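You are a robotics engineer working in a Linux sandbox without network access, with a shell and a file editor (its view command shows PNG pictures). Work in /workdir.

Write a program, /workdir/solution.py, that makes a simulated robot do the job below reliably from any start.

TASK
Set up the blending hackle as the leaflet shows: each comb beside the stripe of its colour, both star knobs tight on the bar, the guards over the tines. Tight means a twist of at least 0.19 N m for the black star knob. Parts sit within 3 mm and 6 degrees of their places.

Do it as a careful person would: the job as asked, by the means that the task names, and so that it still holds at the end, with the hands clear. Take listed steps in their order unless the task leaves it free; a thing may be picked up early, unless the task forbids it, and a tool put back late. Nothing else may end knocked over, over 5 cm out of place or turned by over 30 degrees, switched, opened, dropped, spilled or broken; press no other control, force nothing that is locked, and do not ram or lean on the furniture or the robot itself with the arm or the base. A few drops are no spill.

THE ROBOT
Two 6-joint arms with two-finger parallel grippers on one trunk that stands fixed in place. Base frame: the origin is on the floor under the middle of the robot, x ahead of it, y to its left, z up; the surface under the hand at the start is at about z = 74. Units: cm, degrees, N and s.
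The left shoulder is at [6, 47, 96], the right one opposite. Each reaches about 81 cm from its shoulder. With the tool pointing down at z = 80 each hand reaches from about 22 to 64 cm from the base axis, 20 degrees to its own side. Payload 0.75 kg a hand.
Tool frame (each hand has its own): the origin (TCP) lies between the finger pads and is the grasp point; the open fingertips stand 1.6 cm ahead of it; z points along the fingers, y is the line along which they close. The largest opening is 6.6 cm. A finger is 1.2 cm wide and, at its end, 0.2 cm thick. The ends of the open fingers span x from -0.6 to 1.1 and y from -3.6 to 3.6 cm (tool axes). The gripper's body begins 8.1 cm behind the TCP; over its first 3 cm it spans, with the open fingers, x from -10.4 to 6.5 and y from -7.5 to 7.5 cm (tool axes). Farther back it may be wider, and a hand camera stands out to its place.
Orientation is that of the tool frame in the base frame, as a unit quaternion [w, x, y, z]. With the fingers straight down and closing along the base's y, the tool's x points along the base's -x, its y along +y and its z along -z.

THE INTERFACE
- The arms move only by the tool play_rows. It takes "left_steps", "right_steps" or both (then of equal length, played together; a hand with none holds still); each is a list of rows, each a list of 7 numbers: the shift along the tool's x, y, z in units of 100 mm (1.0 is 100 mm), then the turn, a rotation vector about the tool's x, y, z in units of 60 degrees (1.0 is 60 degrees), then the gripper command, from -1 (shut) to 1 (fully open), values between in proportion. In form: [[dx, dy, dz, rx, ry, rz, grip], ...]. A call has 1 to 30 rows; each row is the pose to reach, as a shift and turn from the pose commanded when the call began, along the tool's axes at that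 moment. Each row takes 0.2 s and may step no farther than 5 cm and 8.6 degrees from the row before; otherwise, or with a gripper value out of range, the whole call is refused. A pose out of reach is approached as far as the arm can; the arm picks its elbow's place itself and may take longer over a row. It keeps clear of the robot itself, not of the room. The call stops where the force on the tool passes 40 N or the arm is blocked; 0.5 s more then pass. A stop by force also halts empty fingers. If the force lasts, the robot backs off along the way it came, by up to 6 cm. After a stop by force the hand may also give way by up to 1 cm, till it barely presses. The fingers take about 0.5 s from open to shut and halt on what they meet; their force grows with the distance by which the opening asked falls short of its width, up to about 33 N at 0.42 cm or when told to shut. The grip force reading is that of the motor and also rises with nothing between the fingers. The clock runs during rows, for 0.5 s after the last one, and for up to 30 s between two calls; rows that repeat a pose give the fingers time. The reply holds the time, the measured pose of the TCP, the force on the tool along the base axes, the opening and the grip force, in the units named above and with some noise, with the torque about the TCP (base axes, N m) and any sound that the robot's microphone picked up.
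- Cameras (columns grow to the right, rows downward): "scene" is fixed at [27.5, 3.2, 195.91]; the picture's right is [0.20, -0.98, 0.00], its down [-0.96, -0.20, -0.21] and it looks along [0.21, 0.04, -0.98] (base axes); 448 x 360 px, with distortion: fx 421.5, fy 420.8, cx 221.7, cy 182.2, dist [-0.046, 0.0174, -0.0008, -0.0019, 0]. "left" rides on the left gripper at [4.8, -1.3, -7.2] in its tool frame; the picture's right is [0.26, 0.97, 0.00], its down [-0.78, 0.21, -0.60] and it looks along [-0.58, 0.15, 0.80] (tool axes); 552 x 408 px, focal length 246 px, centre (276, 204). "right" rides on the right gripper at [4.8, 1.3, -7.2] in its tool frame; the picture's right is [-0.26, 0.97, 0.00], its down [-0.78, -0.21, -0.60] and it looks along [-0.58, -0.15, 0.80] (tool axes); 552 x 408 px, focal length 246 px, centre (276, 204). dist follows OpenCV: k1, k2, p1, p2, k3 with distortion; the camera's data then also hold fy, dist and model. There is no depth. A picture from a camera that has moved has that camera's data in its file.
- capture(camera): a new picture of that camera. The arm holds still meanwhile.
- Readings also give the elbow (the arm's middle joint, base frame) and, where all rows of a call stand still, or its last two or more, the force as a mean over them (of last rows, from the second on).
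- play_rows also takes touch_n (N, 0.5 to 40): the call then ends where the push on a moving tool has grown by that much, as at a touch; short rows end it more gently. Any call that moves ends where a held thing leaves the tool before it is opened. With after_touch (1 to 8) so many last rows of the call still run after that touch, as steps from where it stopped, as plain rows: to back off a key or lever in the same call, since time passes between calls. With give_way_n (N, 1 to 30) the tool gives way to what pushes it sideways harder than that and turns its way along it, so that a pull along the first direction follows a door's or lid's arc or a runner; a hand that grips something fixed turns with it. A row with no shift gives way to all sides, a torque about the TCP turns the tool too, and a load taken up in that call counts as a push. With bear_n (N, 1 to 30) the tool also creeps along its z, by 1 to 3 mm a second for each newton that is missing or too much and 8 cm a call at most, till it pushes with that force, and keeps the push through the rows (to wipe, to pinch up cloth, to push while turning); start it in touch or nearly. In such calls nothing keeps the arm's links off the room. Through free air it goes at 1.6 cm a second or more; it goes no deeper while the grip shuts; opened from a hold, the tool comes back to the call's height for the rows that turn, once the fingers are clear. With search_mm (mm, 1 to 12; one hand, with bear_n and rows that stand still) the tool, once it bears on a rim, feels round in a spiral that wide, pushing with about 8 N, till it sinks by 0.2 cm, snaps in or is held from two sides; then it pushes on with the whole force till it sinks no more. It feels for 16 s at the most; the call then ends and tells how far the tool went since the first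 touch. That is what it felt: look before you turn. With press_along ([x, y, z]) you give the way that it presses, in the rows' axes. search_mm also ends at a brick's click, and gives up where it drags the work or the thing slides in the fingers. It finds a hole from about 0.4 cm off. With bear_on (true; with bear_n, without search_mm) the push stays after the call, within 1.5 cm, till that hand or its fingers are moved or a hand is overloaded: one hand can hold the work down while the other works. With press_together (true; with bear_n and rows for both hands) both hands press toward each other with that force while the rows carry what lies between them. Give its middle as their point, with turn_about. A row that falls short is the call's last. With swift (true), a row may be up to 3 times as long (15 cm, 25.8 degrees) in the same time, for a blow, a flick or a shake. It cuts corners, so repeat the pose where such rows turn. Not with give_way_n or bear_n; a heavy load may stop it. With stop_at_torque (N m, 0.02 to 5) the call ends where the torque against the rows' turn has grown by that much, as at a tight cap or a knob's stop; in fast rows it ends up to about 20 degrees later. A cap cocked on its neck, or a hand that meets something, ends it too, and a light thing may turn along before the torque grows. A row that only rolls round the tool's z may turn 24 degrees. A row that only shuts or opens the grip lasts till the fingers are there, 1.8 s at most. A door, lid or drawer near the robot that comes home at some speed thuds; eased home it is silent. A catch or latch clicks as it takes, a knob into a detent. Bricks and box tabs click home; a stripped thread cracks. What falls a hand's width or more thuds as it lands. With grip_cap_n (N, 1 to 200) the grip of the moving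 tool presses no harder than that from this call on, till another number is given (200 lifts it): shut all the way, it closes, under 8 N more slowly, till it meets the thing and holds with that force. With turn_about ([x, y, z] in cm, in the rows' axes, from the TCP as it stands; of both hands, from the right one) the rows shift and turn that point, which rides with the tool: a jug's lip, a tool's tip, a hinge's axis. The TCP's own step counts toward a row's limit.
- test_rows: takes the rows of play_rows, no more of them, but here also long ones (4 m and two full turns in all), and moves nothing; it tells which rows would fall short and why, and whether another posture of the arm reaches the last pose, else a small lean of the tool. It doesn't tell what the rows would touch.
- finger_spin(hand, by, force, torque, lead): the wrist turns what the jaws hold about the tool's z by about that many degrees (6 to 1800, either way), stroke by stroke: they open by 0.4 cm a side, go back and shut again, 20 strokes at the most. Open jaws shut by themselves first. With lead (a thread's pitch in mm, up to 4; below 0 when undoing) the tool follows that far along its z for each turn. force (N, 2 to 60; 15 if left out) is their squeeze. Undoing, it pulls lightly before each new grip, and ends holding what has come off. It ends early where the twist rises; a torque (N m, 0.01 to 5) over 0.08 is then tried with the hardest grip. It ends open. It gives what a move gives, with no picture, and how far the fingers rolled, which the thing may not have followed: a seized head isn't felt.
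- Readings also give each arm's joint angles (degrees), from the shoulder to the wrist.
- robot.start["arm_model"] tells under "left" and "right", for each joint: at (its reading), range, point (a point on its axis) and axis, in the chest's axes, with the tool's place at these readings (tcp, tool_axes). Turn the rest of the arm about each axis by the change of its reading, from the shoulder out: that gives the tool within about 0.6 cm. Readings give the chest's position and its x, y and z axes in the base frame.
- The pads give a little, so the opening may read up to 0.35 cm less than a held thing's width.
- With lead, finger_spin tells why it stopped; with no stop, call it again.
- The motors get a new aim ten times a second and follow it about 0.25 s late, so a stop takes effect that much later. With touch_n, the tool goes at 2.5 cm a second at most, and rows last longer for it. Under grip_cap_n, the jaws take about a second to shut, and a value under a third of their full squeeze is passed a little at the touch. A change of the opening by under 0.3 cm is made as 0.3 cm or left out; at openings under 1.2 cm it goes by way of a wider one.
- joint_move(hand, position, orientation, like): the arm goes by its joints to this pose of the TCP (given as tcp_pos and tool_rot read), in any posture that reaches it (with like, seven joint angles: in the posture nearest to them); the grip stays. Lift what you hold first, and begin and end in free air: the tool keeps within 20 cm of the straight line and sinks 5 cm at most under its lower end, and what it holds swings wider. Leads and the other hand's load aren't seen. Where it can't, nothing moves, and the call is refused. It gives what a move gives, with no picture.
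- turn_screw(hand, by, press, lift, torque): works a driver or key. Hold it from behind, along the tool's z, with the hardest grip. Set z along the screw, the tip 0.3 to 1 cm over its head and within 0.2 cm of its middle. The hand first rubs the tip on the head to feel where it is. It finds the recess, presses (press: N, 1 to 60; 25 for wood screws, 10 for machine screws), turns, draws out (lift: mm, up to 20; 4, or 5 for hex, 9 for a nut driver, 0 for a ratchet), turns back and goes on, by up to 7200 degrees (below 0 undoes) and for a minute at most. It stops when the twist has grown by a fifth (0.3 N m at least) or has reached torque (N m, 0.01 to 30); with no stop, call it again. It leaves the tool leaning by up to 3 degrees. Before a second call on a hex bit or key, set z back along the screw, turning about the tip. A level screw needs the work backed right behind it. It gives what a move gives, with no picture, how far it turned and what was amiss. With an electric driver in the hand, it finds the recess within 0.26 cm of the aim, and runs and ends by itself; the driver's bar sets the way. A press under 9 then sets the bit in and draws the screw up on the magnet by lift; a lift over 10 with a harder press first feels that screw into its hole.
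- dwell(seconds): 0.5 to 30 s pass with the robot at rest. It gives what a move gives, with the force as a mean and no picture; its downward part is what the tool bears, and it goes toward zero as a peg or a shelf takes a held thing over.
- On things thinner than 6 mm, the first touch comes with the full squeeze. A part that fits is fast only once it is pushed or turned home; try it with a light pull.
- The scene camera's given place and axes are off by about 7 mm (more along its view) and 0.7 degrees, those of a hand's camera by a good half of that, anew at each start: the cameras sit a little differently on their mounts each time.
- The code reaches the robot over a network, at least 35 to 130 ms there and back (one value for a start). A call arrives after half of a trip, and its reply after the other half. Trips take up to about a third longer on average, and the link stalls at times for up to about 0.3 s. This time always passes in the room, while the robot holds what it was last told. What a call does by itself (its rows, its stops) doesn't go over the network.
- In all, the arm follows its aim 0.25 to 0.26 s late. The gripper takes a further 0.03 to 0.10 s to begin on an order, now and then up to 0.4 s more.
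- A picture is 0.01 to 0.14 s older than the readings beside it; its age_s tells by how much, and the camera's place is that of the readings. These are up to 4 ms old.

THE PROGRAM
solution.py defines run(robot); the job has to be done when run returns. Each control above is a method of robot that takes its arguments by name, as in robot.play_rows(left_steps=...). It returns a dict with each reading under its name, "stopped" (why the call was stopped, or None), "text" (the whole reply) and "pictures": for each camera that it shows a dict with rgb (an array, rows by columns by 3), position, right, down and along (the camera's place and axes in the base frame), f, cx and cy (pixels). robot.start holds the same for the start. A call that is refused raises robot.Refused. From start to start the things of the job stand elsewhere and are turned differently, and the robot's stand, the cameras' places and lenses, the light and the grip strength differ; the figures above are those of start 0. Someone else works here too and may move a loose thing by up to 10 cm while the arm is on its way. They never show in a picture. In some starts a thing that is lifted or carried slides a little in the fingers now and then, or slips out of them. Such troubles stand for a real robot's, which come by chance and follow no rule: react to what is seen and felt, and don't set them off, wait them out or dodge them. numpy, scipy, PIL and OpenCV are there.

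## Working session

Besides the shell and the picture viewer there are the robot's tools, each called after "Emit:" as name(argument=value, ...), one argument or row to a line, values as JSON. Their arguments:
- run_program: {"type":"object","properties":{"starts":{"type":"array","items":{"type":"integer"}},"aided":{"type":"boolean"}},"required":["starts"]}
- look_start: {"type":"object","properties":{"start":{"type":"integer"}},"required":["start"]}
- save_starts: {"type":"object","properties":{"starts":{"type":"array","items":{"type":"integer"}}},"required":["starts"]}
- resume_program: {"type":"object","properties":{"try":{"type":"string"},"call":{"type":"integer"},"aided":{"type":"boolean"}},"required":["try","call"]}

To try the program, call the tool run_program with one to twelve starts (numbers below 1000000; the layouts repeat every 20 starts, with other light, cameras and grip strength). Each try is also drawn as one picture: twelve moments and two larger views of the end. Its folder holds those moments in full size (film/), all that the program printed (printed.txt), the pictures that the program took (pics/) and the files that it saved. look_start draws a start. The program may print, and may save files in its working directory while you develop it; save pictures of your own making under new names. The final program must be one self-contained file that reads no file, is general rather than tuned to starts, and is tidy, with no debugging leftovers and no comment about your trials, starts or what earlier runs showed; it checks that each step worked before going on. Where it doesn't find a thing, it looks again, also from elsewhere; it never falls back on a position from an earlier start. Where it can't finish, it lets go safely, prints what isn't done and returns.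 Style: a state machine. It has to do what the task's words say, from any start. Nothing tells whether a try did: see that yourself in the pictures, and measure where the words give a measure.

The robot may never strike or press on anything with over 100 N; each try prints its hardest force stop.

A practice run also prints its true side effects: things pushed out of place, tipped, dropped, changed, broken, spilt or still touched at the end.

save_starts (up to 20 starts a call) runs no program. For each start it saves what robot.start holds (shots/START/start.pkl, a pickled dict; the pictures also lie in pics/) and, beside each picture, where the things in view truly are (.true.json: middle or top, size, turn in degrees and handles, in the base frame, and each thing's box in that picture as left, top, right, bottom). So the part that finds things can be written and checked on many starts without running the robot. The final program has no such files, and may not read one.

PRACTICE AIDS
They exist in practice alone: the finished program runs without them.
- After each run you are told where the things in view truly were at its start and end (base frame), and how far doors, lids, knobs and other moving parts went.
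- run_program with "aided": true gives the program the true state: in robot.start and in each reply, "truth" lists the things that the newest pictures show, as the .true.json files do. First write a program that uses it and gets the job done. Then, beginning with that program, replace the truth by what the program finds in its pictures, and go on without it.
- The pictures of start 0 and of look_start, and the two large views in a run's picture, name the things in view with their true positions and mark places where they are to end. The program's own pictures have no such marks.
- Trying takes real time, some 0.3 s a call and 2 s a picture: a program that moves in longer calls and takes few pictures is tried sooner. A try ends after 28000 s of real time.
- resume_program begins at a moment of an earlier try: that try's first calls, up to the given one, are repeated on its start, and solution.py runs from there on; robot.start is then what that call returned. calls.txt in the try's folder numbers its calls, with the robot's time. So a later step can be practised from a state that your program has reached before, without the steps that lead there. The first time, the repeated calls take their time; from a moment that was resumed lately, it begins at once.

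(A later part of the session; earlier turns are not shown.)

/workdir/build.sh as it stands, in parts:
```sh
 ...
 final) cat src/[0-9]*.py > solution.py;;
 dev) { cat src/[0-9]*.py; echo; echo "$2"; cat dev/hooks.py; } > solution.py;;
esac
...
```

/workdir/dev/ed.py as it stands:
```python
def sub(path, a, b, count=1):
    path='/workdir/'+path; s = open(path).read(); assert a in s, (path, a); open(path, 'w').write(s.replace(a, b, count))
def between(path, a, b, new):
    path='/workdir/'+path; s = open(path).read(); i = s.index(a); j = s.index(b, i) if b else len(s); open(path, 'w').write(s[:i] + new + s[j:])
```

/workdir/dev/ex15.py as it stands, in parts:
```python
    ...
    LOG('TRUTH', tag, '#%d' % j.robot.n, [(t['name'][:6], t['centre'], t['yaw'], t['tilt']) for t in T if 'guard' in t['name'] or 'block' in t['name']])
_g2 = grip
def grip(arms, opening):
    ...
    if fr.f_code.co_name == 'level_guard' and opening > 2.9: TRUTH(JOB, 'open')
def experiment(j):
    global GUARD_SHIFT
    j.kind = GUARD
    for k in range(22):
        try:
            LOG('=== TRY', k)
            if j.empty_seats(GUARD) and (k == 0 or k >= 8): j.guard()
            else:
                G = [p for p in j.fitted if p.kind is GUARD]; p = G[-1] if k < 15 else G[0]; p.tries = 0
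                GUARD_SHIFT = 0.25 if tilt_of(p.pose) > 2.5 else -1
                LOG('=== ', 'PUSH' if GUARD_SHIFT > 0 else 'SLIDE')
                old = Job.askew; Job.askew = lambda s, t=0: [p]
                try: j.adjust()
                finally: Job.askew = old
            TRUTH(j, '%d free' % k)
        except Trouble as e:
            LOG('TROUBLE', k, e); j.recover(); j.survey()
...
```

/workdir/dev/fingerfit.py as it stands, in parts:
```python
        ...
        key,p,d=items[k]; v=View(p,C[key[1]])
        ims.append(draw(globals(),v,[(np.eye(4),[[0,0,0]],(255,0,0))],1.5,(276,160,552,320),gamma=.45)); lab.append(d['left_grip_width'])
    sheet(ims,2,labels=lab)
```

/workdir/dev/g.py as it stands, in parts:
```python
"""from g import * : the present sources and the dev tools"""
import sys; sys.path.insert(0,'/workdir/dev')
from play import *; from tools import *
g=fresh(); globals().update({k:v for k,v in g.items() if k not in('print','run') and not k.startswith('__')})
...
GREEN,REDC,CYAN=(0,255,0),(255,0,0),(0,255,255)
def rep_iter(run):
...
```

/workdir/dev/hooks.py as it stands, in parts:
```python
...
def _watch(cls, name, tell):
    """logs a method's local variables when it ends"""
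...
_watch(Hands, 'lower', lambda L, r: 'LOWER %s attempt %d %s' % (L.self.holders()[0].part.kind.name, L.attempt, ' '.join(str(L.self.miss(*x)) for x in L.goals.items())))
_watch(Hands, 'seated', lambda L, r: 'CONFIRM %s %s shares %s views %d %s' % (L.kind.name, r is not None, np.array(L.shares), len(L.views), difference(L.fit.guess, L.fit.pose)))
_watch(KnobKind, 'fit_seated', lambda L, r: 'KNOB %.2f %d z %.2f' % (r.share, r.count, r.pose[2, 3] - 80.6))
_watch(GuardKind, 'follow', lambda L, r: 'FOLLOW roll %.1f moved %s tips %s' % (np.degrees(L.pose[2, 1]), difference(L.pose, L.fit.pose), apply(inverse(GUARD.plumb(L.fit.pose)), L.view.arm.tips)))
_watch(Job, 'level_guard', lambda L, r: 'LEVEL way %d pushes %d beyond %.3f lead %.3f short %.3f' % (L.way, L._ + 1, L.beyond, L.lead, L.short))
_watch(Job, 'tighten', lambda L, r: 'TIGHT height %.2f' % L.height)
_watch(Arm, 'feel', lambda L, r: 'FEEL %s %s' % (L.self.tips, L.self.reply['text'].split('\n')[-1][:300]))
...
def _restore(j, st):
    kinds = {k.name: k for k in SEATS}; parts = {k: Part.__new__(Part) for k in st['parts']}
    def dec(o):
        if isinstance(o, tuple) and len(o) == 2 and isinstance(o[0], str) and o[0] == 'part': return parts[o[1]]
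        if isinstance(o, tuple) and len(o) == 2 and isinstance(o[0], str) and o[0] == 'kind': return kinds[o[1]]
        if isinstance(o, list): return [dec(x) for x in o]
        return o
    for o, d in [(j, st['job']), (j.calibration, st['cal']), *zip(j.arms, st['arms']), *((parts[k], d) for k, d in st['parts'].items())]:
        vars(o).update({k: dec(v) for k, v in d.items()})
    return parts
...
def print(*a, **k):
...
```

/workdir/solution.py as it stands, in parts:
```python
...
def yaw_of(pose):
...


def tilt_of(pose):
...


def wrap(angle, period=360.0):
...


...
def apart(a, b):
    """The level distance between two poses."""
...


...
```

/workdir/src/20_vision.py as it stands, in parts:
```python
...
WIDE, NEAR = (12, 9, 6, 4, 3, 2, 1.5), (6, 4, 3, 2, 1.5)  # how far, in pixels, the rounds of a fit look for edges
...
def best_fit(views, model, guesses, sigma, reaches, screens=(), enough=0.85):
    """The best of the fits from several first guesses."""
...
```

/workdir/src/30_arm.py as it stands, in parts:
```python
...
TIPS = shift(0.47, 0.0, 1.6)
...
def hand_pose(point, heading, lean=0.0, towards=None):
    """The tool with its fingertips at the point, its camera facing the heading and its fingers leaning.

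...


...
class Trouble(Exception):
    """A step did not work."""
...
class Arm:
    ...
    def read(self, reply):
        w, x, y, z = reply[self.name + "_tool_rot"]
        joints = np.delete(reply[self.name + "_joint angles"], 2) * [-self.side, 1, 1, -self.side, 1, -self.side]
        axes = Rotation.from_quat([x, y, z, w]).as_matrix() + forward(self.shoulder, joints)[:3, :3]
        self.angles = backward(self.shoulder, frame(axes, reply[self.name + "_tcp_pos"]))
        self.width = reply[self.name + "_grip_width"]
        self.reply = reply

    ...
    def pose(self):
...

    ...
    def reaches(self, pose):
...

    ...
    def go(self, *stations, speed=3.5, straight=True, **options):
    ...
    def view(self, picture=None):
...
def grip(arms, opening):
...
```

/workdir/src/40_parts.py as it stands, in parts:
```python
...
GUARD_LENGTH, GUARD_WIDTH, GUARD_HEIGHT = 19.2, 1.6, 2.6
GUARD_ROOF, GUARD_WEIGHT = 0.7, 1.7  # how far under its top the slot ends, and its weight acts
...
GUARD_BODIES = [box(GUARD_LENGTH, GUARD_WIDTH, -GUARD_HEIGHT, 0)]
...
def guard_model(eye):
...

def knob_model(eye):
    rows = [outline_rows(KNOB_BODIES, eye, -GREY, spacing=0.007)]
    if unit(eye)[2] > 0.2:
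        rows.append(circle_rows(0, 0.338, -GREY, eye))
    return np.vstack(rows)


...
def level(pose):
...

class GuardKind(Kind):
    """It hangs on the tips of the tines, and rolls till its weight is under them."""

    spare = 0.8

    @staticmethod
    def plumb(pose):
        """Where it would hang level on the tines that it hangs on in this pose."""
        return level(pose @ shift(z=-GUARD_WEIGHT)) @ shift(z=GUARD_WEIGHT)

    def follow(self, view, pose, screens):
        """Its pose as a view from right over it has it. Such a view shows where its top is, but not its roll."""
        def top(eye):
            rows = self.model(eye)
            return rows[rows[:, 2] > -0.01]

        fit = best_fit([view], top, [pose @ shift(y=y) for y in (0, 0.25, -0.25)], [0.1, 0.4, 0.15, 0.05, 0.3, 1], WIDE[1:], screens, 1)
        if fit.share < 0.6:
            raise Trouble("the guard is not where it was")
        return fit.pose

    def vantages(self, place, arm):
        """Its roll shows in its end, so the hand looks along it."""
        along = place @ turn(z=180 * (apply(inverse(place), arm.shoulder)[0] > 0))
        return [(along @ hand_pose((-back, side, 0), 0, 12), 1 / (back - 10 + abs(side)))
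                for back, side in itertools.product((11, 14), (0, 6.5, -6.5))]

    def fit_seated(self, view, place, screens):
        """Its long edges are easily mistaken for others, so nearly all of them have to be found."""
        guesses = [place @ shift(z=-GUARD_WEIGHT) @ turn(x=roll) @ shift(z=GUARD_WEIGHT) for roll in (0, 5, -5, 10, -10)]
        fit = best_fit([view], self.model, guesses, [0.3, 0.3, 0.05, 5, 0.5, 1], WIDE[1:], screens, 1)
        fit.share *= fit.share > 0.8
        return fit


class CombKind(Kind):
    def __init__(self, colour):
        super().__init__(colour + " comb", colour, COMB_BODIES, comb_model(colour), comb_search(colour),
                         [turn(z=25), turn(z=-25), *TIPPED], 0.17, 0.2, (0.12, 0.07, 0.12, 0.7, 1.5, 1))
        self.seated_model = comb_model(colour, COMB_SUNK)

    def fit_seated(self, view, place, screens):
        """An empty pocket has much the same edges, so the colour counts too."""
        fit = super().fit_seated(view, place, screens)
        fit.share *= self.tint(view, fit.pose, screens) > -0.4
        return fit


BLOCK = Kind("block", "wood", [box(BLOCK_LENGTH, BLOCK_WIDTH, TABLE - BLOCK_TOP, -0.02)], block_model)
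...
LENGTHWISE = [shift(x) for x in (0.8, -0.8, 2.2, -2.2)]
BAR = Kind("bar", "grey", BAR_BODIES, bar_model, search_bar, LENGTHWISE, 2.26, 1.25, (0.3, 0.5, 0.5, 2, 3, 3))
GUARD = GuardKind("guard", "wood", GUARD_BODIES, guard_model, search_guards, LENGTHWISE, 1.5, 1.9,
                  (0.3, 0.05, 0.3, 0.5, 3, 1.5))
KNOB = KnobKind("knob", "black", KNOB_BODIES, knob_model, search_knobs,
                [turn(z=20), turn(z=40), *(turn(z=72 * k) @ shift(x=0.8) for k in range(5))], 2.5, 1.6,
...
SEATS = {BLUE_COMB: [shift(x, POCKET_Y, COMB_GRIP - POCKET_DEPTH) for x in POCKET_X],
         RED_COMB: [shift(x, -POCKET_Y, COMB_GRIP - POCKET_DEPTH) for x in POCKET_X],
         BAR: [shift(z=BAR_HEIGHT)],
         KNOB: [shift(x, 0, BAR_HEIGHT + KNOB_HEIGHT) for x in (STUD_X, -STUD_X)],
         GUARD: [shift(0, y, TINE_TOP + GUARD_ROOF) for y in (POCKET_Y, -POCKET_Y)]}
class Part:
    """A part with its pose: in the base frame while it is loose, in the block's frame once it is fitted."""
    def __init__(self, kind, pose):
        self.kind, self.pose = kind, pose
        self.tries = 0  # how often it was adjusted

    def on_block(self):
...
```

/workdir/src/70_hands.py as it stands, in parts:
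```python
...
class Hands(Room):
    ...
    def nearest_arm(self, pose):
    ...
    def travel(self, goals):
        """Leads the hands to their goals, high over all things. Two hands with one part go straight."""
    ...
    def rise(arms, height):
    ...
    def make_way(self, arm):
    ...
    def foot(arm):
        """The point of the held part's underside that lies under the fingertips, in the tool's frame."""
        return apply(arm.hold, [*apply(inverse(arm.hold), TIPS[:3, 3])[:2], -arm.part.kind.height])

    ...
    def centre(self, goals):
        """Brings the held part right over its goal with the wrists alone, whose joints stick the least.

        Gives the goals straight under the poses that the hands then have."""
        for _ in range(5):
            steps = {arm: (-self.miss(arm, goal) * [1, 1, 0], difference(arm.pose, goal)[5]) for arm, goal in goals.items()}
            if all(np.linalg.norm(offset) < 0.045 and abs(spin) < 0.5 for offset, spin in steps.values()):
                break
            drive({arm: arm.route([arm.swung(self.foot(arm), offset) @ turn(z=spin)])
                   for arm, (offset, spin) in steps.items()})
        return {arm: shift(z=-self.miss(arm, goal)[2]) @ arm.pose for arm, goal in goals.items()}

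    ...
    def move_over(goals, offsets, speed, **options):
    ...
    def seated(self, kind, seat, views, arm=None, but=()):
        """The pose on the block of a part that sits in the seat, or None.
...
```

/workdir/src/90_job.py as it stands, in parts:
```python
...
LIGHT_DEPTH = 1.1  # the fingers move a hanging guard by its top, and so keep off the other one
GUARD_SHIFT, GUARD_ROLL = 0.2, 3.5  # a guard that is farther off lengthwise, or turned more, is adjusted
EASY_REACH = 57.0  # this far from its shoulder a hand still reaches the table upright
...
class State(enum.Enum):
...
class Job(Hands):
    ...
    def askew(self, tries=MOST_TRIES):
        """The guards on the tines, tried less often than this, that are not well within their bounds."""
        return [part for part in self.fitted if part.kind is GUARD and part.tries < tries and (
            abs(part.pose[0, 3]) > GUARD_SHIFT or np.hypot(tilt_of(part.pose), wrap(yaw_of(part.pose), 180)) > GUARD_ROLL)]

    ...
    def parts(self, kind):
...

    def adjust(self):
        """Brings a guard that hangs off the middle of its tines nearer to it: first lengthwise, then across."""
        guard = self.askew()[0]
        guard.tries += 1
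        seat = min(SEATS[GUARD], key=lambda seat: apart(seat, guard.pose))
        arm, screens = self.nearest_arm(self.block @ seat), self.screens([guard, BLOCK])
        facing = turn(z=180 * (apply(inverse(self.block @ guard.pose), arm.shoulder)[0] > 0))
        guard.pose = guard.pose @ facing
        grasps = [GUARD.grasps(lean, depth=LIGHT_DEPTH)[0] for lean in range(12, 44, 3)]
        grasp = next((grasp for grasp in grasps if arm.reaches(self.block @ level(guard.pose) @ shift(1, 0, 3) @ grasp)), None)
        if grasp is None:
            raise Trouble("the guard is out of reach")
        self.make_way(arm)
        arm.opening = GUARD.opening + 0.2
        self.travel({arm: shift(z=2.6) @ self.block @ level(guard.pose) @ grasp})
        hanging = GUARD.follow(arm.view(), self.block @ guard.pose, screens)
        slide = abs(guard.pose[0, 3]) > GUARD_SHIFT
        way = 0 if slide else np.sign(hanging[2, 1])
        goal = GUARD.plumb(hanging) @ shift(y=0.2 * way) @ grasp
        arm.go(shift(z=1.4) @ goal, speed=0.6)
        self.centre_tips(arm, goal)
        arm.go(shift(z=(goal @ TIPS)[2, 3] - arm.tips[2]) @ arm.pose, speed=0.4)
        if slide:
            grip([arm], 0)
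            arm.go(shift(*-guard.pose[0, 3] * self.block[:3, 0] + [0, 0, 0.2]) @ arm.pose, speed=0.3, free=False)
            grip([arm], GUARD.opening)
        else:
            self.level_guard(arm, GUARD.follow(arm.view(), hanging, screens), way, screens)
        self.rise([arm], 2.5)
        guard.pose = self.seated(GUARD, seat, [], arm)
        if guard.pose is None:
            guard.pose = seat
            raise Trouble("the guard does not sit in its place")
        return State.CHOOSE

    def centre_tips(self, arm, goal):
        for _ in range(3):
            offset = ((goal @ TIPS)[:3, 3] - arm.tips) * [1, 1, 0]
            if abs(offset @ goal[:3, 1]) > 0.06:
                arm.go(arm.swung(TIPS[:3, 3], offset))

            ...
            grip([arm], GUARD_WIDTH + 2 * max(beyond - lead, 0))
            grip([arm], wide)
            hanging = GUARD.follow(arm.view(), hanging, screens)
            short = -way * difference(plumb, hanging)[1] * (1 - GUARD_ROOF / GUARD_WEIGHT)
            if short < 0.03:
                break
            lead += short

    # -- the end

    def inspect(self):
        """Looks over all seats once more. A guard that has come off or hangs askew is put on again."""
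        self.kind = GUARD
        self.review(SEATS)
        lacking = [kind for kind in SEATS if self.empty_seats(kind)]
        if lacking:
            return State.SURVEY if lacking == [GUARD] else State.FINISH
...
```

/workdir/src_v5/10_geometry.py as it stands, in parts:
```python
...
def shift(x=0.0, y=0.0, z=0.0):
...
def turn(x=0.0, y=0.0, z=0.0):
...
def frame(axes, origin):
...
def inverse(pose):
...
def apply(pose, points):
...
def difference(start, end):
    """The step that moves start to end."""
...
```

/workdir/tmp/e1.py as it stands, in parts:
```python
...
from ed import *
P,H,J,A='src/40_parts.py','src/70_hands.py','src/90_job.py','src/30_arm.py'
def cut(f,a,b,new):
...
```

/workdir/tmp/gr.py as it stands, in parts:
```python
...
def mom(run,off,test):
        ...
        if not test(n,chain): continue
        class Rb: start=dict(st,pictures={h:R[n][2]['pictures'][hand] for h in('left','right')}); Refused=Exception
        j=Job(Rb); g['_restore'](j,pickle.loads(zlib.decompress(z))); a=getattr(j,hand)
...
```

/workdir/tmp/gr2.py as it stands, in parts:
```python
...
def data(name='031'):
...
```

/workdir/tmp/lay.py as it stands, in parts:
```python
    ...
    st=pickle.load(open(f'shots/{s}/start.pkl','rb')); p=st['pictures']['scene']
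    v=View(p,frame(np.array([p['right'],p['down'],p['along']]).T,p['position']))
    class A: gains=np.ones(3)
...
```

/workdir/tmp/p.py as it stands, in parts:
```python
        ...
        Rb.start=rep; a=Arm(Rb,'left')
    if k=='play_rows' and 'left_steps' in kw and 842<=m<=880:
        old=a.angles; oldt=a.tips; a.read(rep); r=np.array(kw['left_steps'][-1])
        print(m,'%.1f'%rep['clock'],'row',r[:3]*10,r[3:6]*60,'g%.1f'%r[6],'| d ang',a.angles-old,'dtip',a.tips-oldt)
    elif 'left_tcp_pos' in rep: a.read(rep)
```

View /workdir/tmp/a.png

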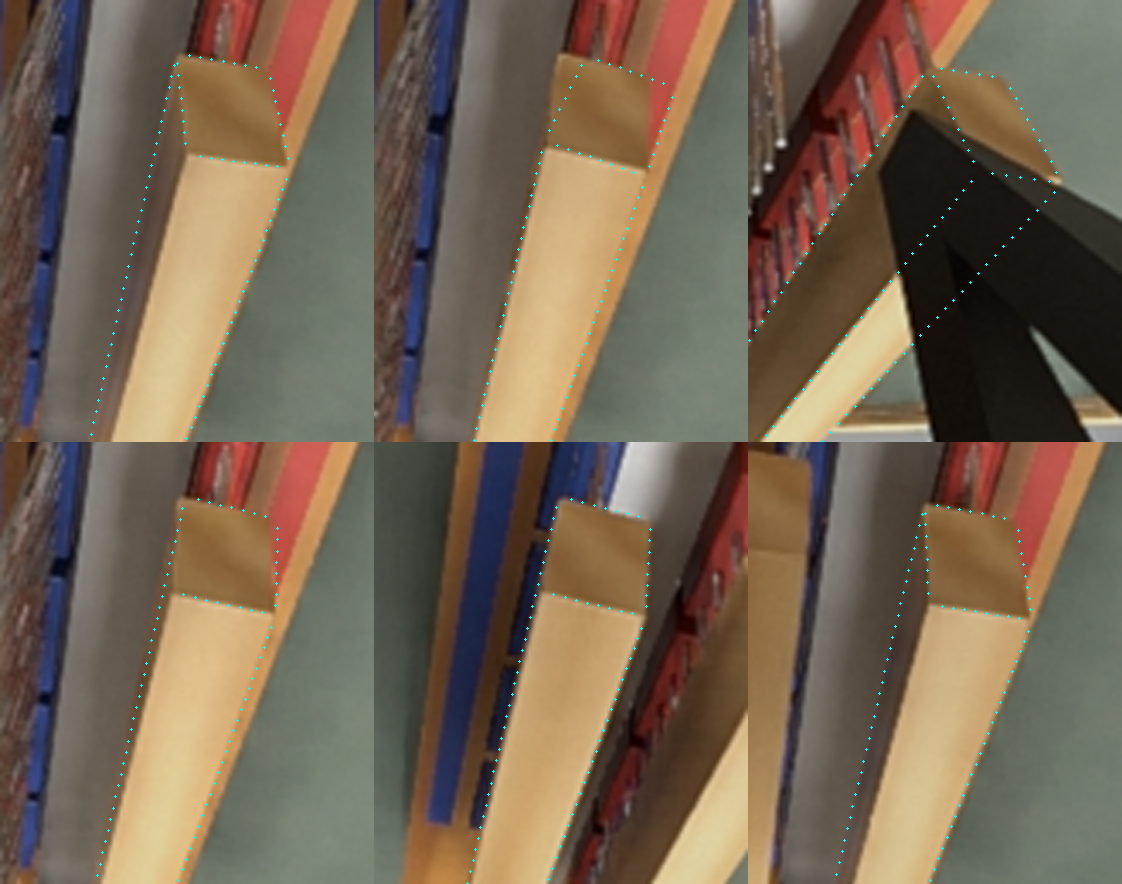

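```bash
cd /workdir && cat > tmp/v2.py <<'E'
import sys; sys.path.insert(0,'/workdir/tmp')
from gr2 import *
def m1(eye):
    rows=guard_model(eye); return rows[(rows[:,2]>-.01)|(np.abs(rows[:,0])>GUARD_LENGTH/2-.01)]
def m2(eye):
    rows=guard_model(eye); end=np.abs(rows[:,0])>GUARD_LENGTH/2-.01
    return np.vstack([rows[end],rows[end],rows[(rows[:,2]>-.01)&~end]])
def ft(v,place,sc,m,sig=[.3,.3,.05,5,.5,1],rolls=(0,5,-5,10,-10)):
    return best_fit([v],m,[place@shift(z=-1.7)@turn(x=r)@shift(z=1.7) for r in rolls],sig,WIDE[1:],sc,1)
for name in('031','030'):
  E=[]
  for r,n,s,v,place,tilt,sc in data(name):
    if name=='031' and not s: continue
    if name=='030' and s: continue
    fs=[ft(v,place,sc,m) for m in(guard_model,m1,m2)]+[ft(v,place,sc,m1,[.3,.3,.1,8,.5,1],(0,7,-7))]
    rolls=[np.degrees(f.pose[2,1]) for f in fs]; E.append(np.abs(rolls)-tilt)
    if name=='031' or np.abs(E[-1]).max()>1.8: print(n,'truth',tilt,' | '.join('%5.1f %.2f y%5.2f'%(a,f.share,difference(place,GUARD.plumb(f.pose))[1]) for a,f in zip(rolls,fs)),'x %.2f'%difference(place,fs[1].pose)[0], fs[1].expected)
  print(name,np.sqrt(np.mean(np.square(E),0)),np.abs(E).max(0))
E
python tmp/v2.py
```

```text
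726 truth 9   9.0 0.96 y-0.03 |   9.6 1.00 y-0.01 |   9.5 1.00 y-0.02 |   9.5 1.00 y-0.02 x 0.23 126
739 truth 3  -2.2 0.74 y-0.26 |  -2.1 0.72 y-0.22 |   1.6 0.86 y-0.05 |  -3.7 0.70 y-0.25 x 0.06 76
741 truth 3   2.1 0.97 y-0.09 |   2.6 0.99 y-0.06 |   2.6 0.99 y-0.06 |   2.6 0.99 y-0.06 x 0.05 85
753 truth 8   8.6 0.80 y-0.04 |   9.0 0.92 y-0.02 |   8.8 0.91 y-0.04 |   9.3 0.89 y-0.01 x 0.03 84
767 truth 3  -2.7 0.99 y-0.06 |  -2.8 0.99 y-0.06 |  -2.8 0.99 y-0.06 |  -2.8 0.99 y-0.07 x -0.05 118
782 truth 0 -10.0 0.85 y-0.34 | -10.0 0.85 y-0.34 |  -0.3 0.96 y-0.06 |  -0.3 0.97 y-0.06 x -0.04 117
796 truth 10   9.1 0.80 y-0.04 |   9.6 0.95 y-0.03 |   9.7 0.94 y-0.03 |   9.8 0.95 y-0.03 x -0.02 84
798 truth 10   8.1 0.93 y-0.11 |   8.7 1.00 y-0.08 |   8.7 1.00 y-0.09 |   8.8 1.00 y-0.07 x -0.03 85
816 truth 3   0.1 0.92 y-0.09 |   1.9 0.96 y-0.03 |   2.2 0.94 y-0.03 |   2.1 0.95 y-0.03 x -0.04 75
827 truth 9   9.4 0.81 y-0.05 |  10.9 0.96 y-0.01 |   9.7 0.97 y-0.02 |  10.8 0.96 y-0.01 x -0.19 83
853 truth 1  -2.9 0.92 y-0.12 |  -2.4 1.00 y-0.09 |  -1.8 1.00 y-0.09 |  -1.4 0.99 y-0.07 x 0.05 77
868 truth 2   2.2 0.93 y-0.04 |   1.8 0.96 y-0.05 |   2.1 0.94 y-0.05 |   2.3 0.96 y-0.04 x -0.06 75
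880 truth 2   2.1 0.95 y-0.04 |   2.3 0.96 y-0.04 |   2.2 0.96 y-0.04 |   2.3 0.96 y-0.04 x -0.07 75
891 truth 5   5.6 0.98 y-0.03 |   5.3 0.99 y-0.04 |   5.5 0.98 y-0.04 |   5.7 0.99 y-0.04 x -0.08 75
905 truth 1  -2.3 0.94 y-0.10 |  -1.4 1.00 y-0.07 |  -1.3 1.00 y-0.07 |  -1.3 1.00 y-0.07 x -0.09 75
917 truth 1  -0.9 1.00 y-0.06 |  -1.0 1.00 y-0.07 |  -1.0 1.00 y-0.07 |  -1.0 1.00 y-0.07 x -0.09 75
930 truth 11  10.4 0.96 y-0.06 |  10.1 0.96 y-0.06 |  10.6 0.95 y-0.06 |  10.8 0.96 y-0.05 x -0.07 83
944 truth 0   0.8 0.96 y-0.03 | -10.1 0.88 y-0.34 |  -0.5 0.98 y-0.06 |  -0.4 0.99 y-0.05 x -0.19 117
955 truth 7   6.6 0.88 y-0.04 |   8.9 0.93 y 0.01 |   8.1 0.90 y-0.01 |   8.8 0.90 y 0.01 x -0.13 83
992 truth 1  -2.9 0.86 y-0.10 |  -1.8 0.97 y-0.07 |  -1.6 0.96 y-0.07 |  -1.7 0.97 y-0.07 x -0.12 75
1005 truth 7   6.5 0.87 y-0.03 |   7.7 0.95 y-0.00 |   7.6 0.96 y-0.01 |   7.9 0.95 y-0.00 x -0.13 83
1023 truth 1  -3.3 0.93 y-0.10 |  -1.8 0.99 y-0.06 |  -1.7 0.98 y-0.06 |  -1.7 0.99 y-0.06 x -0.13 75
031 [2.44 3.15 0.66 0.81] [10.   10.06  1.39  1.82]
922 truth 6  -2.5 0.94 y 0.03 |  -4.0 0.94 y 0.00 |  -5.5 0.92 y-0.04 |  -5.3 0.93 y-0.04 x -0.04 160
986 truth 4   4.0 0.82 y 0.05 |   3.7 0.73 y 0.04 |   2.7 0.66 y 0.02 |  -1.5 0.67 y 0.04 x -0.09 102
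999 truth 3  -5.4 0.81 y-0.05 |  -5.4 0.81 y-0.05 |  -5.0 0.73 y-0.04 |  -5.4 0.80 y-0.05 x -0.08 160
1012 truth 0   0.4 0.78 y 0.04 |  -2.8 0.78 y 0.01 |  -2.7 0.70 y 0.01 |  -3.7 0.78 y-0.09 x -0.01 163
1186 truth 7   6.6 0.77 y-0.00 |   4.7 0.74 y-0.05 |   6.7 0.59 y-0.00 |  11.5 0.63 y 0.12 x -0.02 103
1224 truth 1   1.3 0.77 y 0.01 |   6.2 0.78 y 0.13 |  -3.7 0.69 y-0.16 |  -3.9 0.79 y-0.17 x 0.02 162
1250 truth 10   8.8 0.78 y 0.00 |   9.4 0.68 y 0.01 |  11.9 0.59 y 0.07 |  -3.1 0.70 y-0.41 x 0.03 111
030 [0.91 1.27 1.01 1.66] [3.49 5.2  2.73 6.92]
```

```bash
cd /workdir && cat > tmp/v3.py <<'E'
import sys; sys.path.insert(0,'/workdir/tmp')
from gr2 import *
def m2(eye):
    rows=guard_model(eye); end=np.abs(rows[:,0])>GUARD_LENGTH/2-.01
    return np.vstack([rows[end],rows[end],rows[(rows[:,2]>-.01)&~end]])
def hung(eye):
    rows=m2(eye-[0,0,1.7]); rows[:,2]+=1.7; return rows
def ft(v,place,sc,m,sig=[.3,.3,.05,5,.5,1],rolls=(0,5,-5,10,-10)):
    return best_fit([v],m,[place@shift(z=-1.7)@turn(x=r)@shift(z=1.7) for r in rolls],sig,WIDE[1:],sc,1)
last={}; k=0
for r,n,s,v,place,tilt,sc in data('031'):
    key=place[0,3]>40.5; sc=[x for x in sc]
    if s:
        f=ft(v,place,sc,m2); last[key]=np.degrees(f.pose[2,1]); print('   end',n,'%.1f'%last[key]); k=0; continue
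    k+=1
    if k<=2:
        pose=place@shift(z=-1.7)@turn(x=last[key])@shift(z=1.7)
        f=best_fit([v],m2,[pose@shift(y=y) for y in(0,.25,-.25)],[.1,.4,.15,.05,.3,1],WIDE[1:],sc,1); P=GUARD.plumb(f.pose)
        print(n,'look',k,'%.2f %d'%(f.share,f.count),difference(place,P)[[0,1,2,5]],'tips',apply(inverse(P),v.tips))
    else:
        f=best_fit([v],hung,[P@shift(z=-1.7)@turn(x=r) for r in(0,4,-4,8,-8)],[.05,.002,.002,10,.1,1],NEAR,sc,1)
        print(n,'after push truth',tilt,'est %.1f'%np.degrees(f.pose[2,1]),'%.2f'%f.share,difference(P@shift(z=-1.7),f.pose)[[1,2,5]],'tips',apply(inverse(P),v.tips))
E
python tmp/v3.py
```

```text
   end 726 9.5
730 look 1 0.91 63 [-0.01 -0.09 -0.09  0.06] tips [ 0.69 -0.04  1.26]
   end 739 1.6
   end 741 2.6
744 look 1 0.78 54 [ 0.01 -0.16 -0.04  0.04] tips [0.19 0.21 1.45]
   end 753 8.8
756 look 1 0.71 47 [ 0.02 -0.18 -0.07  0.17] tips [ 0.14 -0.17  1.68]
760 look 2 0.97 68 [-0.01 -0.01 -0.04 -0.03] tips [-0.05  0.15 -0.8 ]
764 after push truth 3 est -0.5 0.87 [-0.    0.    0.02] tips [-0.    0.19 -0.98]
   end 767 -2.8
770 look 1 0.83 57 [-0.01 -0.08 -0.03  0.05] tips [0.16 0.17 1.53]
775 look 2 0.92 79 [-0.01 -0.08 -0.01  0.01] tips [-0.14 -0.5  -0.89]
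779 after push truth 0 est -0.7 0.88 [ 0.   -0.   -0.07] tips [-0.13 -0.48 -1.08]
   end 782 -0.3
785 look 1 0.96 65 [-0.   -0.04 -0.03  0.4 ] tips [ 0.15 -0.11  1.73]
789 look 2 0.91 78 [-0.02 -0.07 -0.   -0.04] tips [-0.12 -0.7  -0.77]
793 after push truth 10 est 7.5 0.96 [ 0.   -0.    0.07] tips [-0.21 -0.5  -1.08]
   end 796 9.7
   end 798 8.7
801 look 1 0.87 59 [ 0.02 -0.12  0.   -0.25] tips [ 0.05 -0.16  1.43]
805 look 2 0.97 68 [-0.02 -0.07 -0.03 -0.01] tips [ 0.01  0.1  -0.62]
809 after push truth 6 est 2.5 0.84 [0.   0.   0.02] tips [-0.01  0.15 -0.82]
813 after push truth 3 est 0.4 0.96 [ 0.    0.   -0.05] tips [-0.    0.14 -0.82]
   end 816 2.2
819 look 1 0.81 55 [ 0.   -0.04  0.01  0.01] tips [ 0.07 -0.09  1.68]
   end 827 9.7
   end 853 -1.8
857 look 1 1.00 69 [-0.03 -0.08 -0.01 -0.38] tips [0.37 0.06 1.47]
861 look 2 0.93 81 [-0.02 -0.06  0.01 -0.52] tips [ 0.02 -0.42 -0.67]
865 after push truth 2 est 1.0 0.86 [-0. -0.  0.] tips [-0.   -0.37 -1.01]
   end 868 2.1
871 look 1 0.85 58 [-0.03 -0.09  0.1  -0.45] tips [0.08 0.01 1.5 ]
   end 880 2.2
883 look 1 0.85 58 [-0.   -0.03 -0.02 -0.55] tips [ 0.14 -0.    1.57]
   end 891 5.5
894 look 1 0.91 62 [-0.02 -0.03  0.01 -0.15] tips [ 0.16 -0.12  1.6 ]
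898 look 2 0.91 63 [-0.02 -0.03 -0.02 -0.11] tips [-0.16  0.24 -1.06]
902 after push truth 1 est 0.3 0.80 [-0.   -0.    0.14] tips [-0.16  0.24 -1.22]
   end 905 -1.3
908 look 1 0.97 66 [-0.02 -0.06 -0.    0.18] tips [0.17 0.06 1.62]
   end 917 -1.0
920 look 1 1.00 69 [-0.03 -0.07 -0.03  0.27] tips [0.23 0.04 1.58]
   end 930 10.6
933 look 1 0.84 57 [ 0.   -0.06  0.07 -0.01] tips [ 0.06 -0.16  1.45]
937 look 2 0.96 66 [-0.03  0.    0.03  0.03] tips [-0.15  0.14 -0.7 ]
941 after push truth 0 est 2.9 0.84 [-0.    0.   -0.04] tips [-0.13  0.12 -0.95]
   end 944 -0.5
947 look 1 0.87 59 [-0.03 -0.05  0.06  0.38] tips [-0.05 -0.03  1.58]
   end 955 8.1
958 look 1 0.79 54 [-0.01 -0.06  0.06 -0.37] tips [ 0.05 -0.11  1.52]
981 look 2 0.90 60 [-0.03  0.04  0.06  0.14] tips [-0.06 -0.48  1.58]
985 after push truth 7 est 9.1 0.90 [-0.    0.   -0.12] tips [-0.25  0.04 -0.96]
989 after push truth 1 est 2.1 0.82 [-0.   -0.   -0.13] tips [-0.22  0.07 -1.15]
   end 992 -1.6
995 look 1 0.90 62 [ 0.   -0.18  0.06 -0.33] tips [0.16 0.24 1.44]
998 look 2 0.87 75 [-0.05 -0.09 -0.   -0.15] tips [-0.1  -0.48 -0.77]
1002 after push truth 7 est 2.0 0.79 [0.   0.   0.03] tips [-0.08 -0.41 -1.02]
   end 1005 7.6
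1008 look 1 0.87 60 [ 0.01 -0.05  0.02 -0.16] tips [ 0.17 -0.11  1.33]
1012 look 2 0.97 67 [-0.04  0.02  0.05  0.01] tips [-0.08  0.   -0.86]
1016 after push truth 2 est 3.5 0.86 [-0.    0.    0.04] tips [-0.03  0.04 -1.12]
1020 after push truth 1 est 1.8 0.78 [-0.   -0.   -0.02] tips [-0.02  0.04 -1.13]
   end 1023 -1.7
1026 look 1 0.85 58 [-0.03 -0.08  0.01  0.12] tips [0.02 0.01 1.63]
1031 look 2 0.81 70 [ 0.11 -0.08  0.16  0.11] tips [-0.24 -0.29 -0.98]
1035 after push truth 7 est 1.4 0.74 [-0.   -0.   -0.05] tips [-0.2  -0.17 -1.34]
```

```bash
cd /workdir && cat > tmp/v4.py <<'E'
import sys; sys.path.insert(0,'/workdir/dev')
from g import *
for n,k,kw,rep in rep_iter('031_start216'):
    n+=694
    if 756<=n<=764 or 996<=n<=1002 or 1010<=n<=1020:
        print(n,k,kw.get('camera',''),len(kw.get('left_steps',[])),rep['clock'],rep['left_tcp_pos'],np.delete(rep['left_joint angles'],2),rep['left_grip_width'], '%.2f'%((kw['left_steps'][-1][6]+1)*3.3) if 'left_steps' in kw else '')
E
python tmp/v4.py
```

```text
Traceback (most recent call last):
  File "/workdir/tmp/v4.py", line 6, in <module>
    print(n,k,kw.get('camera',''),len(kw.get('left_steps',[])),rep['clock'],rep['left_tcp_pos'],np.delete(rep['left_joint angles'],2),rep['left_grip_width'], '%.2f'%((kw['left_steps'][-1][6]+1)*3.3) if 'left_steps' in kw else '')
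                                                               ~~~^^^^^^^^^
KeyError: 'clock'
```

```bash
cd /workdir && sed -i "s/    if 756<=n<=764 or 996<=n<=1002 or 1010<=n<=1020:/    if 'clock' in rep and (756<=n<=764 or 996<=n<=1002 or 1010<=n<=1020):/" tmp/v4.py && python tmp/v4.py
```

```text
757 play_rows  4 1392.0 [41.95, 3.04, 88.12] [ 47.4  43.7  57.6  10.   72.4 -62.9] 3.1 3.10
758 play_rows  1 1392.8 [41.84, 2.97, 88.14] [ 47.5  43.7  57.6  10.   72.4 -62.9] 3.1 3.10
759 play_rows  5 1394.4 [41.87, 2.95, 86.93] [ 47.5  44.1  59.2  10.1  70.1 -63.1] 3.1 3.10
761 play_rows  2 1395.8 [41.84, 2.99, 86.76] [ 47.5  44.3  59.3  10.1  70.1 -63.3] 2.0 1.99
762 play_rows  2 1397.4 [41.85, 3.0, 86.75] [ 47.5  44.3  59.3  10.   70.1 -63.4] 3.1 3.10
996 play_rows  4 1656.0 [42.45, 2.68, 88.23] [ 47.3  45.4  54.2   9.8  74.3 -62.6] 3.1 3.10
997 play_rows  5 1657.5 [42.53, 2.63, 86.99] [ 47.3  46.1  55.3   9.9  72.4 -63. ] 3.1 3.10
999 play_rows  2 1658.9 [42.48, 2.66, 86.74] [ 47.3  46.1  55.7   9.9  72.  -63. ] 2.51 2.54
1000 play_rows  2 1660.7 [42.47, 2.67, 86.74] [ 47.3  46.1  55.7   9.9  72.  -63.1] 3.1 3.10
1010 play_rows  2 1669.2 [41.85, 2.83, 88.49] [ 47.6  43.7  57.   10.   73.  -63.1] 3.1 3.10
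1011 play_rows  6 1671.0 [41.96, 2.83, 86.95] [ 47.6  44.7  58.2  10.   70.8 -63.4] 3.1 3.10
1013 play_rows  2 1672.4 [41.94, 2.88, 86.69] [ 47.6  44.7  58.6  10.   70.4 -63.4] 1.8 1.78
1014 play_rows  2 1674.4 [41.94, 2.89, 86.69] [ 47.6  44.7  58.6  10.   70.3 -63.5] 3.1 3.10
1017 play_rows  2 1675.8 [41.96, 2.91, 86.67] [ 47.6  44.7  58.6   9.8  70.3 -63.5] 1.8 1.78
1018 play_rows  2 1676.8 [41.94, 2.89, 86.68] [ 47.6  44.7  58.6   9.9  70.3 -63.5] 3.1 3.10
```

```bash
cd /workdir && cat > tmp/v5.py <<'E'
import sys; sys.path.insert(0,'/workdir/dev')
from g import *
def cam(p): return frame(np.c_[p['right'],p['down'],p['along']],p['position'])
def tool(rep,h):
    w,x,y,z=rep[h+'_tool_rot']; return frame(Rotation.from_quat([x,y,z,w]).as_matrix(),rep[h+'_tcp_pos'])
for run,off in(('031_start216',694),('028_start205',0)):
  last={}; M={}; rows=[]
  for n,k,kw,rep in rep_iter(run):
    n+=off
    for h in('left','right'):
        if h+'_tcp_pos' in rep: last[h]=tool(rep,h)
    if k=='capture' and kw['camera']!='scene':
        h=kw['camera']; p=rep['pictures'][h]
        if h not in M: M[h]=inverse(last[h])@cam(p); print({a:b for a,b in p.items() if a!='rgb'},[a for a in rep if a!='pictures'],rep['text'][:200])
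        t=cam(p)@inverse(M[h]); d=(t@TIPS)[:3,3]-(last[h]@TIPS)[:3,3]; rows.append(d)
        if off and (756<=n<=764 or 996<=n<=1002 or 1010<=n<=1020): print(n,t[:3,3],d)
  rows=np.array(rows); print(run,len(rows),rows.mean(0),rows.std(0),np.percentile(np.abs(rows),95,axis=0))
E
python tmp/v5.py
```

```text
{'position': array([ 35.08, -32.87,  88.07]), 'right': array([0.19, 0.98, 0.1 ]), 'down': array([ 0.62, -0.2 ,  0.76]), 'along': array([ 0.76, -0.08, -0.65]), 'f': 246.0, 'cx': 276.0, 'cy': 204.0, 'age_s': 0.042} ['stopped', 'text', 'taken', 'truth'] taken
{'position': array([43.02,  9.83, 94.99]), 'right': array([ 1.  , -0.05, -0.04]), 'down': array([-0.  , -0.68,  0.74]), 'along': array([-0.06, -0.73, -0.68]), 'f': 246.0, 'cx': 276.0, 'cy': 204.0, 'age_s': 0.029} ['stopped', 'text', 'taken', 'truth'] taken
756 [42.39  2.98 89.36] [-0.02 -0.03 -0.01]
760 [41.88  2.95 86.94] [ 0.01 -0.    0.01]
764 [41.83  2.97 86.71] [-0.02 -0.03 -0.04]
998 [42.51  2.61 86.98] [-0.02 -0.01 -0.01]
1002 [42.47  2.64 86.79] [-0.   -0.03  0.05]
1012 [41.96  2.83 86.94] [ 0.    0.   -0.01]
1016 [41.93  2.87 86.67] [-0.01 -0.01 -0.02]
1020 [41.93  2.87 86.66] [-0.01 -0.02 -0.02]
031_start216 99 [-0.01 -0.01  0.  ] [0.02 0.02 0.02] [0.04 0.04 0.04]
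{'position': array([ 23.17,  33.81, 113.82]), 'right': array([-0.25,  0.97, -0.05]), 'down': array([0.66, 0.21, 0.72]), 'along': array([ 0.71,  0.15, -0.69]), 'f': 246.0, 'cx': 276.0, 'cy': 204.0, 'age_s': 0.029} ['stopped', 'text', 'taken'] taken
{'position': array([ 23.12, -33.76, 113.89]), 'right': array([0.25, 0.97, 0.05]), 'down': array([ 0.66, -0.21,  0.72]), 'along': array([ 0.71, -0.15, -0.69]), 'f': 246.0, 'cx': 276.0, 'cy': 204.0, 'age_s': 0.039} ['stopped', 'text', 'taken'] taken
028_start205 198 [0. 0. 0.] [0.02 0.02 0.02] [0.03 0.04 0.04]
```

```bash
cd /workdir && cat > tmp/e2.py <<'E'
import sys; sys.path.insert(0,'/workdir/dev')
from ed import *
P,H,J,A='src/40_parts.py','src/70_hands.py','src/90_job.py','src/30_arm.py'
sub(P,'''def knob_model(eye):''','''def hanging_guard_model(eye):
    """The lower edges are easily mistaken for others, and are left out. The ends, which show the roll, count twice."""
    rows = guard_model(eye)
    ends = np.abs(rows[:, 0]) > GUARD_LENGTH / 2 - 0.01
    return np.vstack([rows[ends], rows[ends | (rows[:, 2] > -0.01)]])


def knob_model(eye):''')
between(P,'class GuardKind(Kind)','class CombKind','''class GuardKind(Kind):
    """It hangs on the tips of the tines, and rolls till its weight is under them."""

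    spare = 0.8

    def __init__(self):
        super().__init__("guard", "wood", GUARD_BODIES, guard_model, search_guards, LENGTHWISE, 1.5, 1.9,
                         (0.3, 0.05, 0.3, 0.5, 3, 1.5))
        self.seated_model = hanging_guard_model

    @staticmethod
    def facing(pose, arm):
        """The same pose with its x pointing away from the arm's shoulder."""
        return pose @ turn(z=180 * (apply(inverse(pose), arm.shoulder)[0] > 0))

    @staticmethod
    def plumb(pose):
        """Where it would hang level on the tines that it hangs on in this pose."""
        return level(pose @ shift(z=-GUARD_WEIGHT)) @ shift(z=GUARD_WEIGHT)

    def vantages(self, place, arm):
        return [(self.facing(place, arm) @ hand_pose((-back, side, 0), 0, 12), 1 / (back - 10 + abs(side)))
                for back, side in itertools.product((11, 14), (0, 6.5, -6.5))]

    def fit_seated(self, view, place, screens):
        """Bare tines and the things under them have some of the same edges, so most have to be found."""
        guesses = [place @ shift(z=-GUARD_WEIGHT) @ turn(x=roll) @ shift(z=GUARD_WEIGHT) for roll in (0, 5, -5, 10, -10)]
        fit = best_fit([view], self.seated_model, guesses, [0.3, 0.3, 0.05, 5, 0.5, 1], WIDE[1:], screens, 1)
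        fit.share *= fit.share > 0.7
        return fit

    def follow(self, view, pose, screens):
        """Its pose as a view from right over it has it. Such a view shows where its top is, but not its roll."""
        guesses = [pose @ shift(y=y) for y in (0, 0.25, -0.25)]
        fit = best_fit([view], self.seated_model, guesses, [0.1, 0.4, 0.15, 0.05, 0.3, 1], WIDE[1:], screens, 1)
        if fit.share < 0.45:
            raise Trouble("the guard is not where it was")
        return fit.pose


''')
between(P,'GUARD = GuardKind(','KNOB = KnobKind','GUARD = GuardKind()\n')
sub(P,'''        self.tries = 0  # how often it was adjusted
''','''        self.tries = 0  # how often a guard was adjusted
        self.leads = {1: -0.05, -1: -0.05}  # how far past its place it is best pushed, to either side
''')
sub(H,'''        """The point of the held part's underside that lies under the fingertips, in the tool's frame."""
''','''        """The fingertips or, if they hold a part, the point of its underside under them; in the tool's frame."""
        if not arm.part:
            return TIPS[:3, 3]
''')
sub(H,'Brings the held part right over its goal with','Brings the hands right over their goals with')
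sub(J,'''            abs(part.pose[0, 3]) > GUARD_SHIFT or np.hypot(tilt_of(part.pose), wrap(yaw_of(part.pose), 180)) > GUARD_ROLL)]''','''            abs(part.pose[0, 3]) > GUARD_SHIFT or tilt_of(part.pose) > GUARD_ROLL)]''')
sub(J,'or turned more,','or rolled more,')
between(J,'    def adjust(self','    # -- the end','''    def adjust(self):
        """Brings a guard that hangs off the middle of its tines nearer to it: first lengthwise, then across."""
        guard = self.askew()[0]
        guard.tries += 1
        seat = min(SEATS[GUARD], key=lambda seat: apart(seat, guard.pose))
        arm, screens = self.nearest_arm(self.block @ seat), self.screens([guard, BLOCK])
        hanging = GUARD.facing(self.block @ guard.pose, arm)
        way = 0 if abs(guard.pose[0, 3]) > GUARD_SHIFT else int(np.sign(hanging[2, 1]))
        grasps = [shift(y=0.17 * way) @ GUARD.grasps(lean, depth=LIGHT_DEPTH)[0] for lean in range(12, 44, 3)]
        grasp = next((grasp for grasp in grasps if arm.reaches(GUARD.plumb(hanging) @ shift(1, 0, 3) @ grasp)), grasps[-1])
        self.make_way(arm)
        arm.opening = GUARD.opening + 0.2
        self.travel({arm: shift(z=1.6) @ GUARD.plumb(hanging) @ grasp})
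        hanging = GUARD.follow(arm.view(), hanging, screens)
        self.move_over(self.centre({arm: GUARD.plumb(hanging) @ grasp}), [shift()], 0.4)
        if way:
            self.push_across(arm, hanging, way, guard.leads[way], screens)
        else:
            grip([arm], 0)
            arm.go(shift(z=0.2) @ shift(*-guard.pose[0, 3] * self.block[:3, 0]) @ arm.pose, speed=0.3, free=False)
            grip([arm], GUARD.opening)
        self.rise([arm], 2.5)
        pose = self.seated(GUARD, seat, [], arm)
        if pose is None:
            raise Trouble("the guard does not sit in its place")
        guard.pose = pose
        if way:
            guard.leads[way] += 0.7 * way * GUARD.facing(self.block @ pose, arm)[2, 1] * (GUARD_WEIGHT - GUARD_ROOF)
        return State.CHOOSE

    @staticmethod
    def push_across(arm, hanging, way, lead, screens):
        """Pushes a guard to where it hangs level: the hand stands beyond that and shuts part way, so one finger pushes.

        The fingers are finer than the arm's joints. These settle once they have moved, so that is done first."""
        wide = arm.opening
        grip([arm], wide - 0.4)
        grip([arm], wide)
        plumb = GUARD.plumb(GUARD.follow(arm.view(), hanging, screens))
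        grip([arm], np.clip(GUARD_WIDTH + 2 * (way * apply(inverse(plumb), arm.tips)[1] - lead), GUARD_WIDTH, wide - 0.3))
        grip([arm], wide)

''')
between('dev/hooks.py',"_watch(Job, 'level_guard'","_watch(Job, 'tighten'","_watch(Job, 'adjust', lambda L, r: 'ADJUST way %d leads %s now x %.2f roll %.1f' % (L.way, np.array(list(L.guard.leads.values())), L.guard.pose[0, 3], np.degrees(GUARD.facing(L.self.block @ L.guard.pose, L.arm)[2, 1])))\n")
sub('dev/hooks.py',"len(L.views), difference(L.fit.guess, L.fit.pose)))","len(L.views), difference(L.view.block @ L.seat, L.fit.pose)))")
sub('dev/hooks.py',"    for o, d in [(j, st['job'])","    for p in parts.values(): Part.__init__(p, None, None)\n    for o, d in [(j, st['job'])")
between('dev/ex15.py','_g2 = grip','def experiment','')
E
python tmp/e2.py && ./build.sh dev "" && cat dev/ex15.py >> solution.py && python dev/res.py 028_start216 694 >> solution.py && python -m py_compile solution.py; grep -H "not seen in the fingers\|SOUND" runs/0[12]*/log.txt | grep -v "029_\|030_" | cut -c1-150 | tail -50
```

```text
runs/021_start0/log.txt:!!! comb: the blue comb is not seen in the fingers
runs/022_start0/log.txt:!!! comb: the red comb is not seen in the fingers
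runs/022_start5/log.txt:!!! comb: the blue comb is not seen in the fingers
runs/023_start11/log.txt:#325 SOUND ['heard: thud']
runs/024_start0/log.txt:!!! comb: the blue comb is not seen in the fingers
runs/024_start13/log.txt:!!! comb: the blue comb is not seen in the fingers
runs/024_start13/log.txt:!!! comb: the blue comb is not seen in the fingers
runs/028_start215/log.txt:#25 SOUND ['heard: thud']
```

Emit:
resume_program(
  try="028_start216",
  call=694,
  aided=true,
)

```text
start 216: the program ran to its end; ended at 1701 s after 348 calls; force stops 0; side effects: none; picture: runs/032_start216/film.png
truly, at the start (base frame, cm): hackle block middle [47.6, 3.4, 76.8], turned 15.0 degrees; fine blue comb middle [60.6, 39.8, 79.2], turned 145.0 degrees; fine blue comb middle [45.3, 35.5, 79.2], turned 175.0 degrees; fine blue comb middle [42.0, 26.2, 79.2], turned 111.0 degrees; fine blue comb middle [57.9, 27.1, 79.2], turned 159.0 degrees; coarse red comb middle [56.6, 33.3, 79.2], turned -99.0 degrees; coarse red comb middle [54.1, 38.5, 79.2], turned -1.0 degrees; coarse red comb middle [49.9, 24.5, 79.2], turned 166.0 degrees; coarse red comb middle [33.9, 34.9, 79.2], turned 129.0 degrees; clamp bar middle [46.4, -21.6, 75.9], turned 7.0 degrees; tine guard middle [48.8, -27.6, 76.6], turned 5.0 degrees; tine guard middle [47.7, -33.0, 76.6], turned 7.0 degrees; black star knob middle [33.1, -43.0, 75.5], turned -5.0 degrees; black star knob middle [50.2, -40.4, 75.5], turned 45.0 degrees; hackle bar tray middle [47.4, -30.0, 74.6], turned -83.0 degrees; hackle comb tray middle [47.7, 34.4, 74.6], turned -97.0 degrees
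truly, at the end (base frame, cm): hackle block middle [40.5, 3.6, 76.8], turned 73.0 degrees; fine blue comb middle [39.5, 6.2, 81.0], turned 73.0 degrees; fine blue comb middle [36.9, -2.4, 81.0], turned 73.0 degrees; fine blue comb middle [38.2, 1.9, 81.0], turned 73.0 degrees; fine blue comb middle [40.8, 10.6, 81.0], turned 73.0 degrees; coarse red comb middle [44.1, 9.6, 81.0], turned -107.0 degrees; coarse red comb middle [41.5, 1.0, 81.0], turned -107.0 degrees; coarse red comb middle [40.2, -3.3, 81.0], turned 73.0 degrees; clamp bar middle [40.5, 3.7, 78.2], turned 73.0 degrees; tine guard middle [39.0, 4.2, 85.0], turned 73.0 degrees; tine guard middle [42.1, 3.2, 85.0], turned 73.0 degrees; black star knob middle [44.0, 15.3, 79.7], turned -161.0 degrees; black star knob middle [36.9, -8.1, 79.7], turned 150.0 degrees; hackle comb tray middle [47.7, 34.4, 74.6], turned -97.0 degrees; hackle bar tray middle [47.4, -30.0, 74.6], turned -83.0 degrees; hackle leaflet middle [85.0, 8.0, 87.3], turned -85.0 degrees
```

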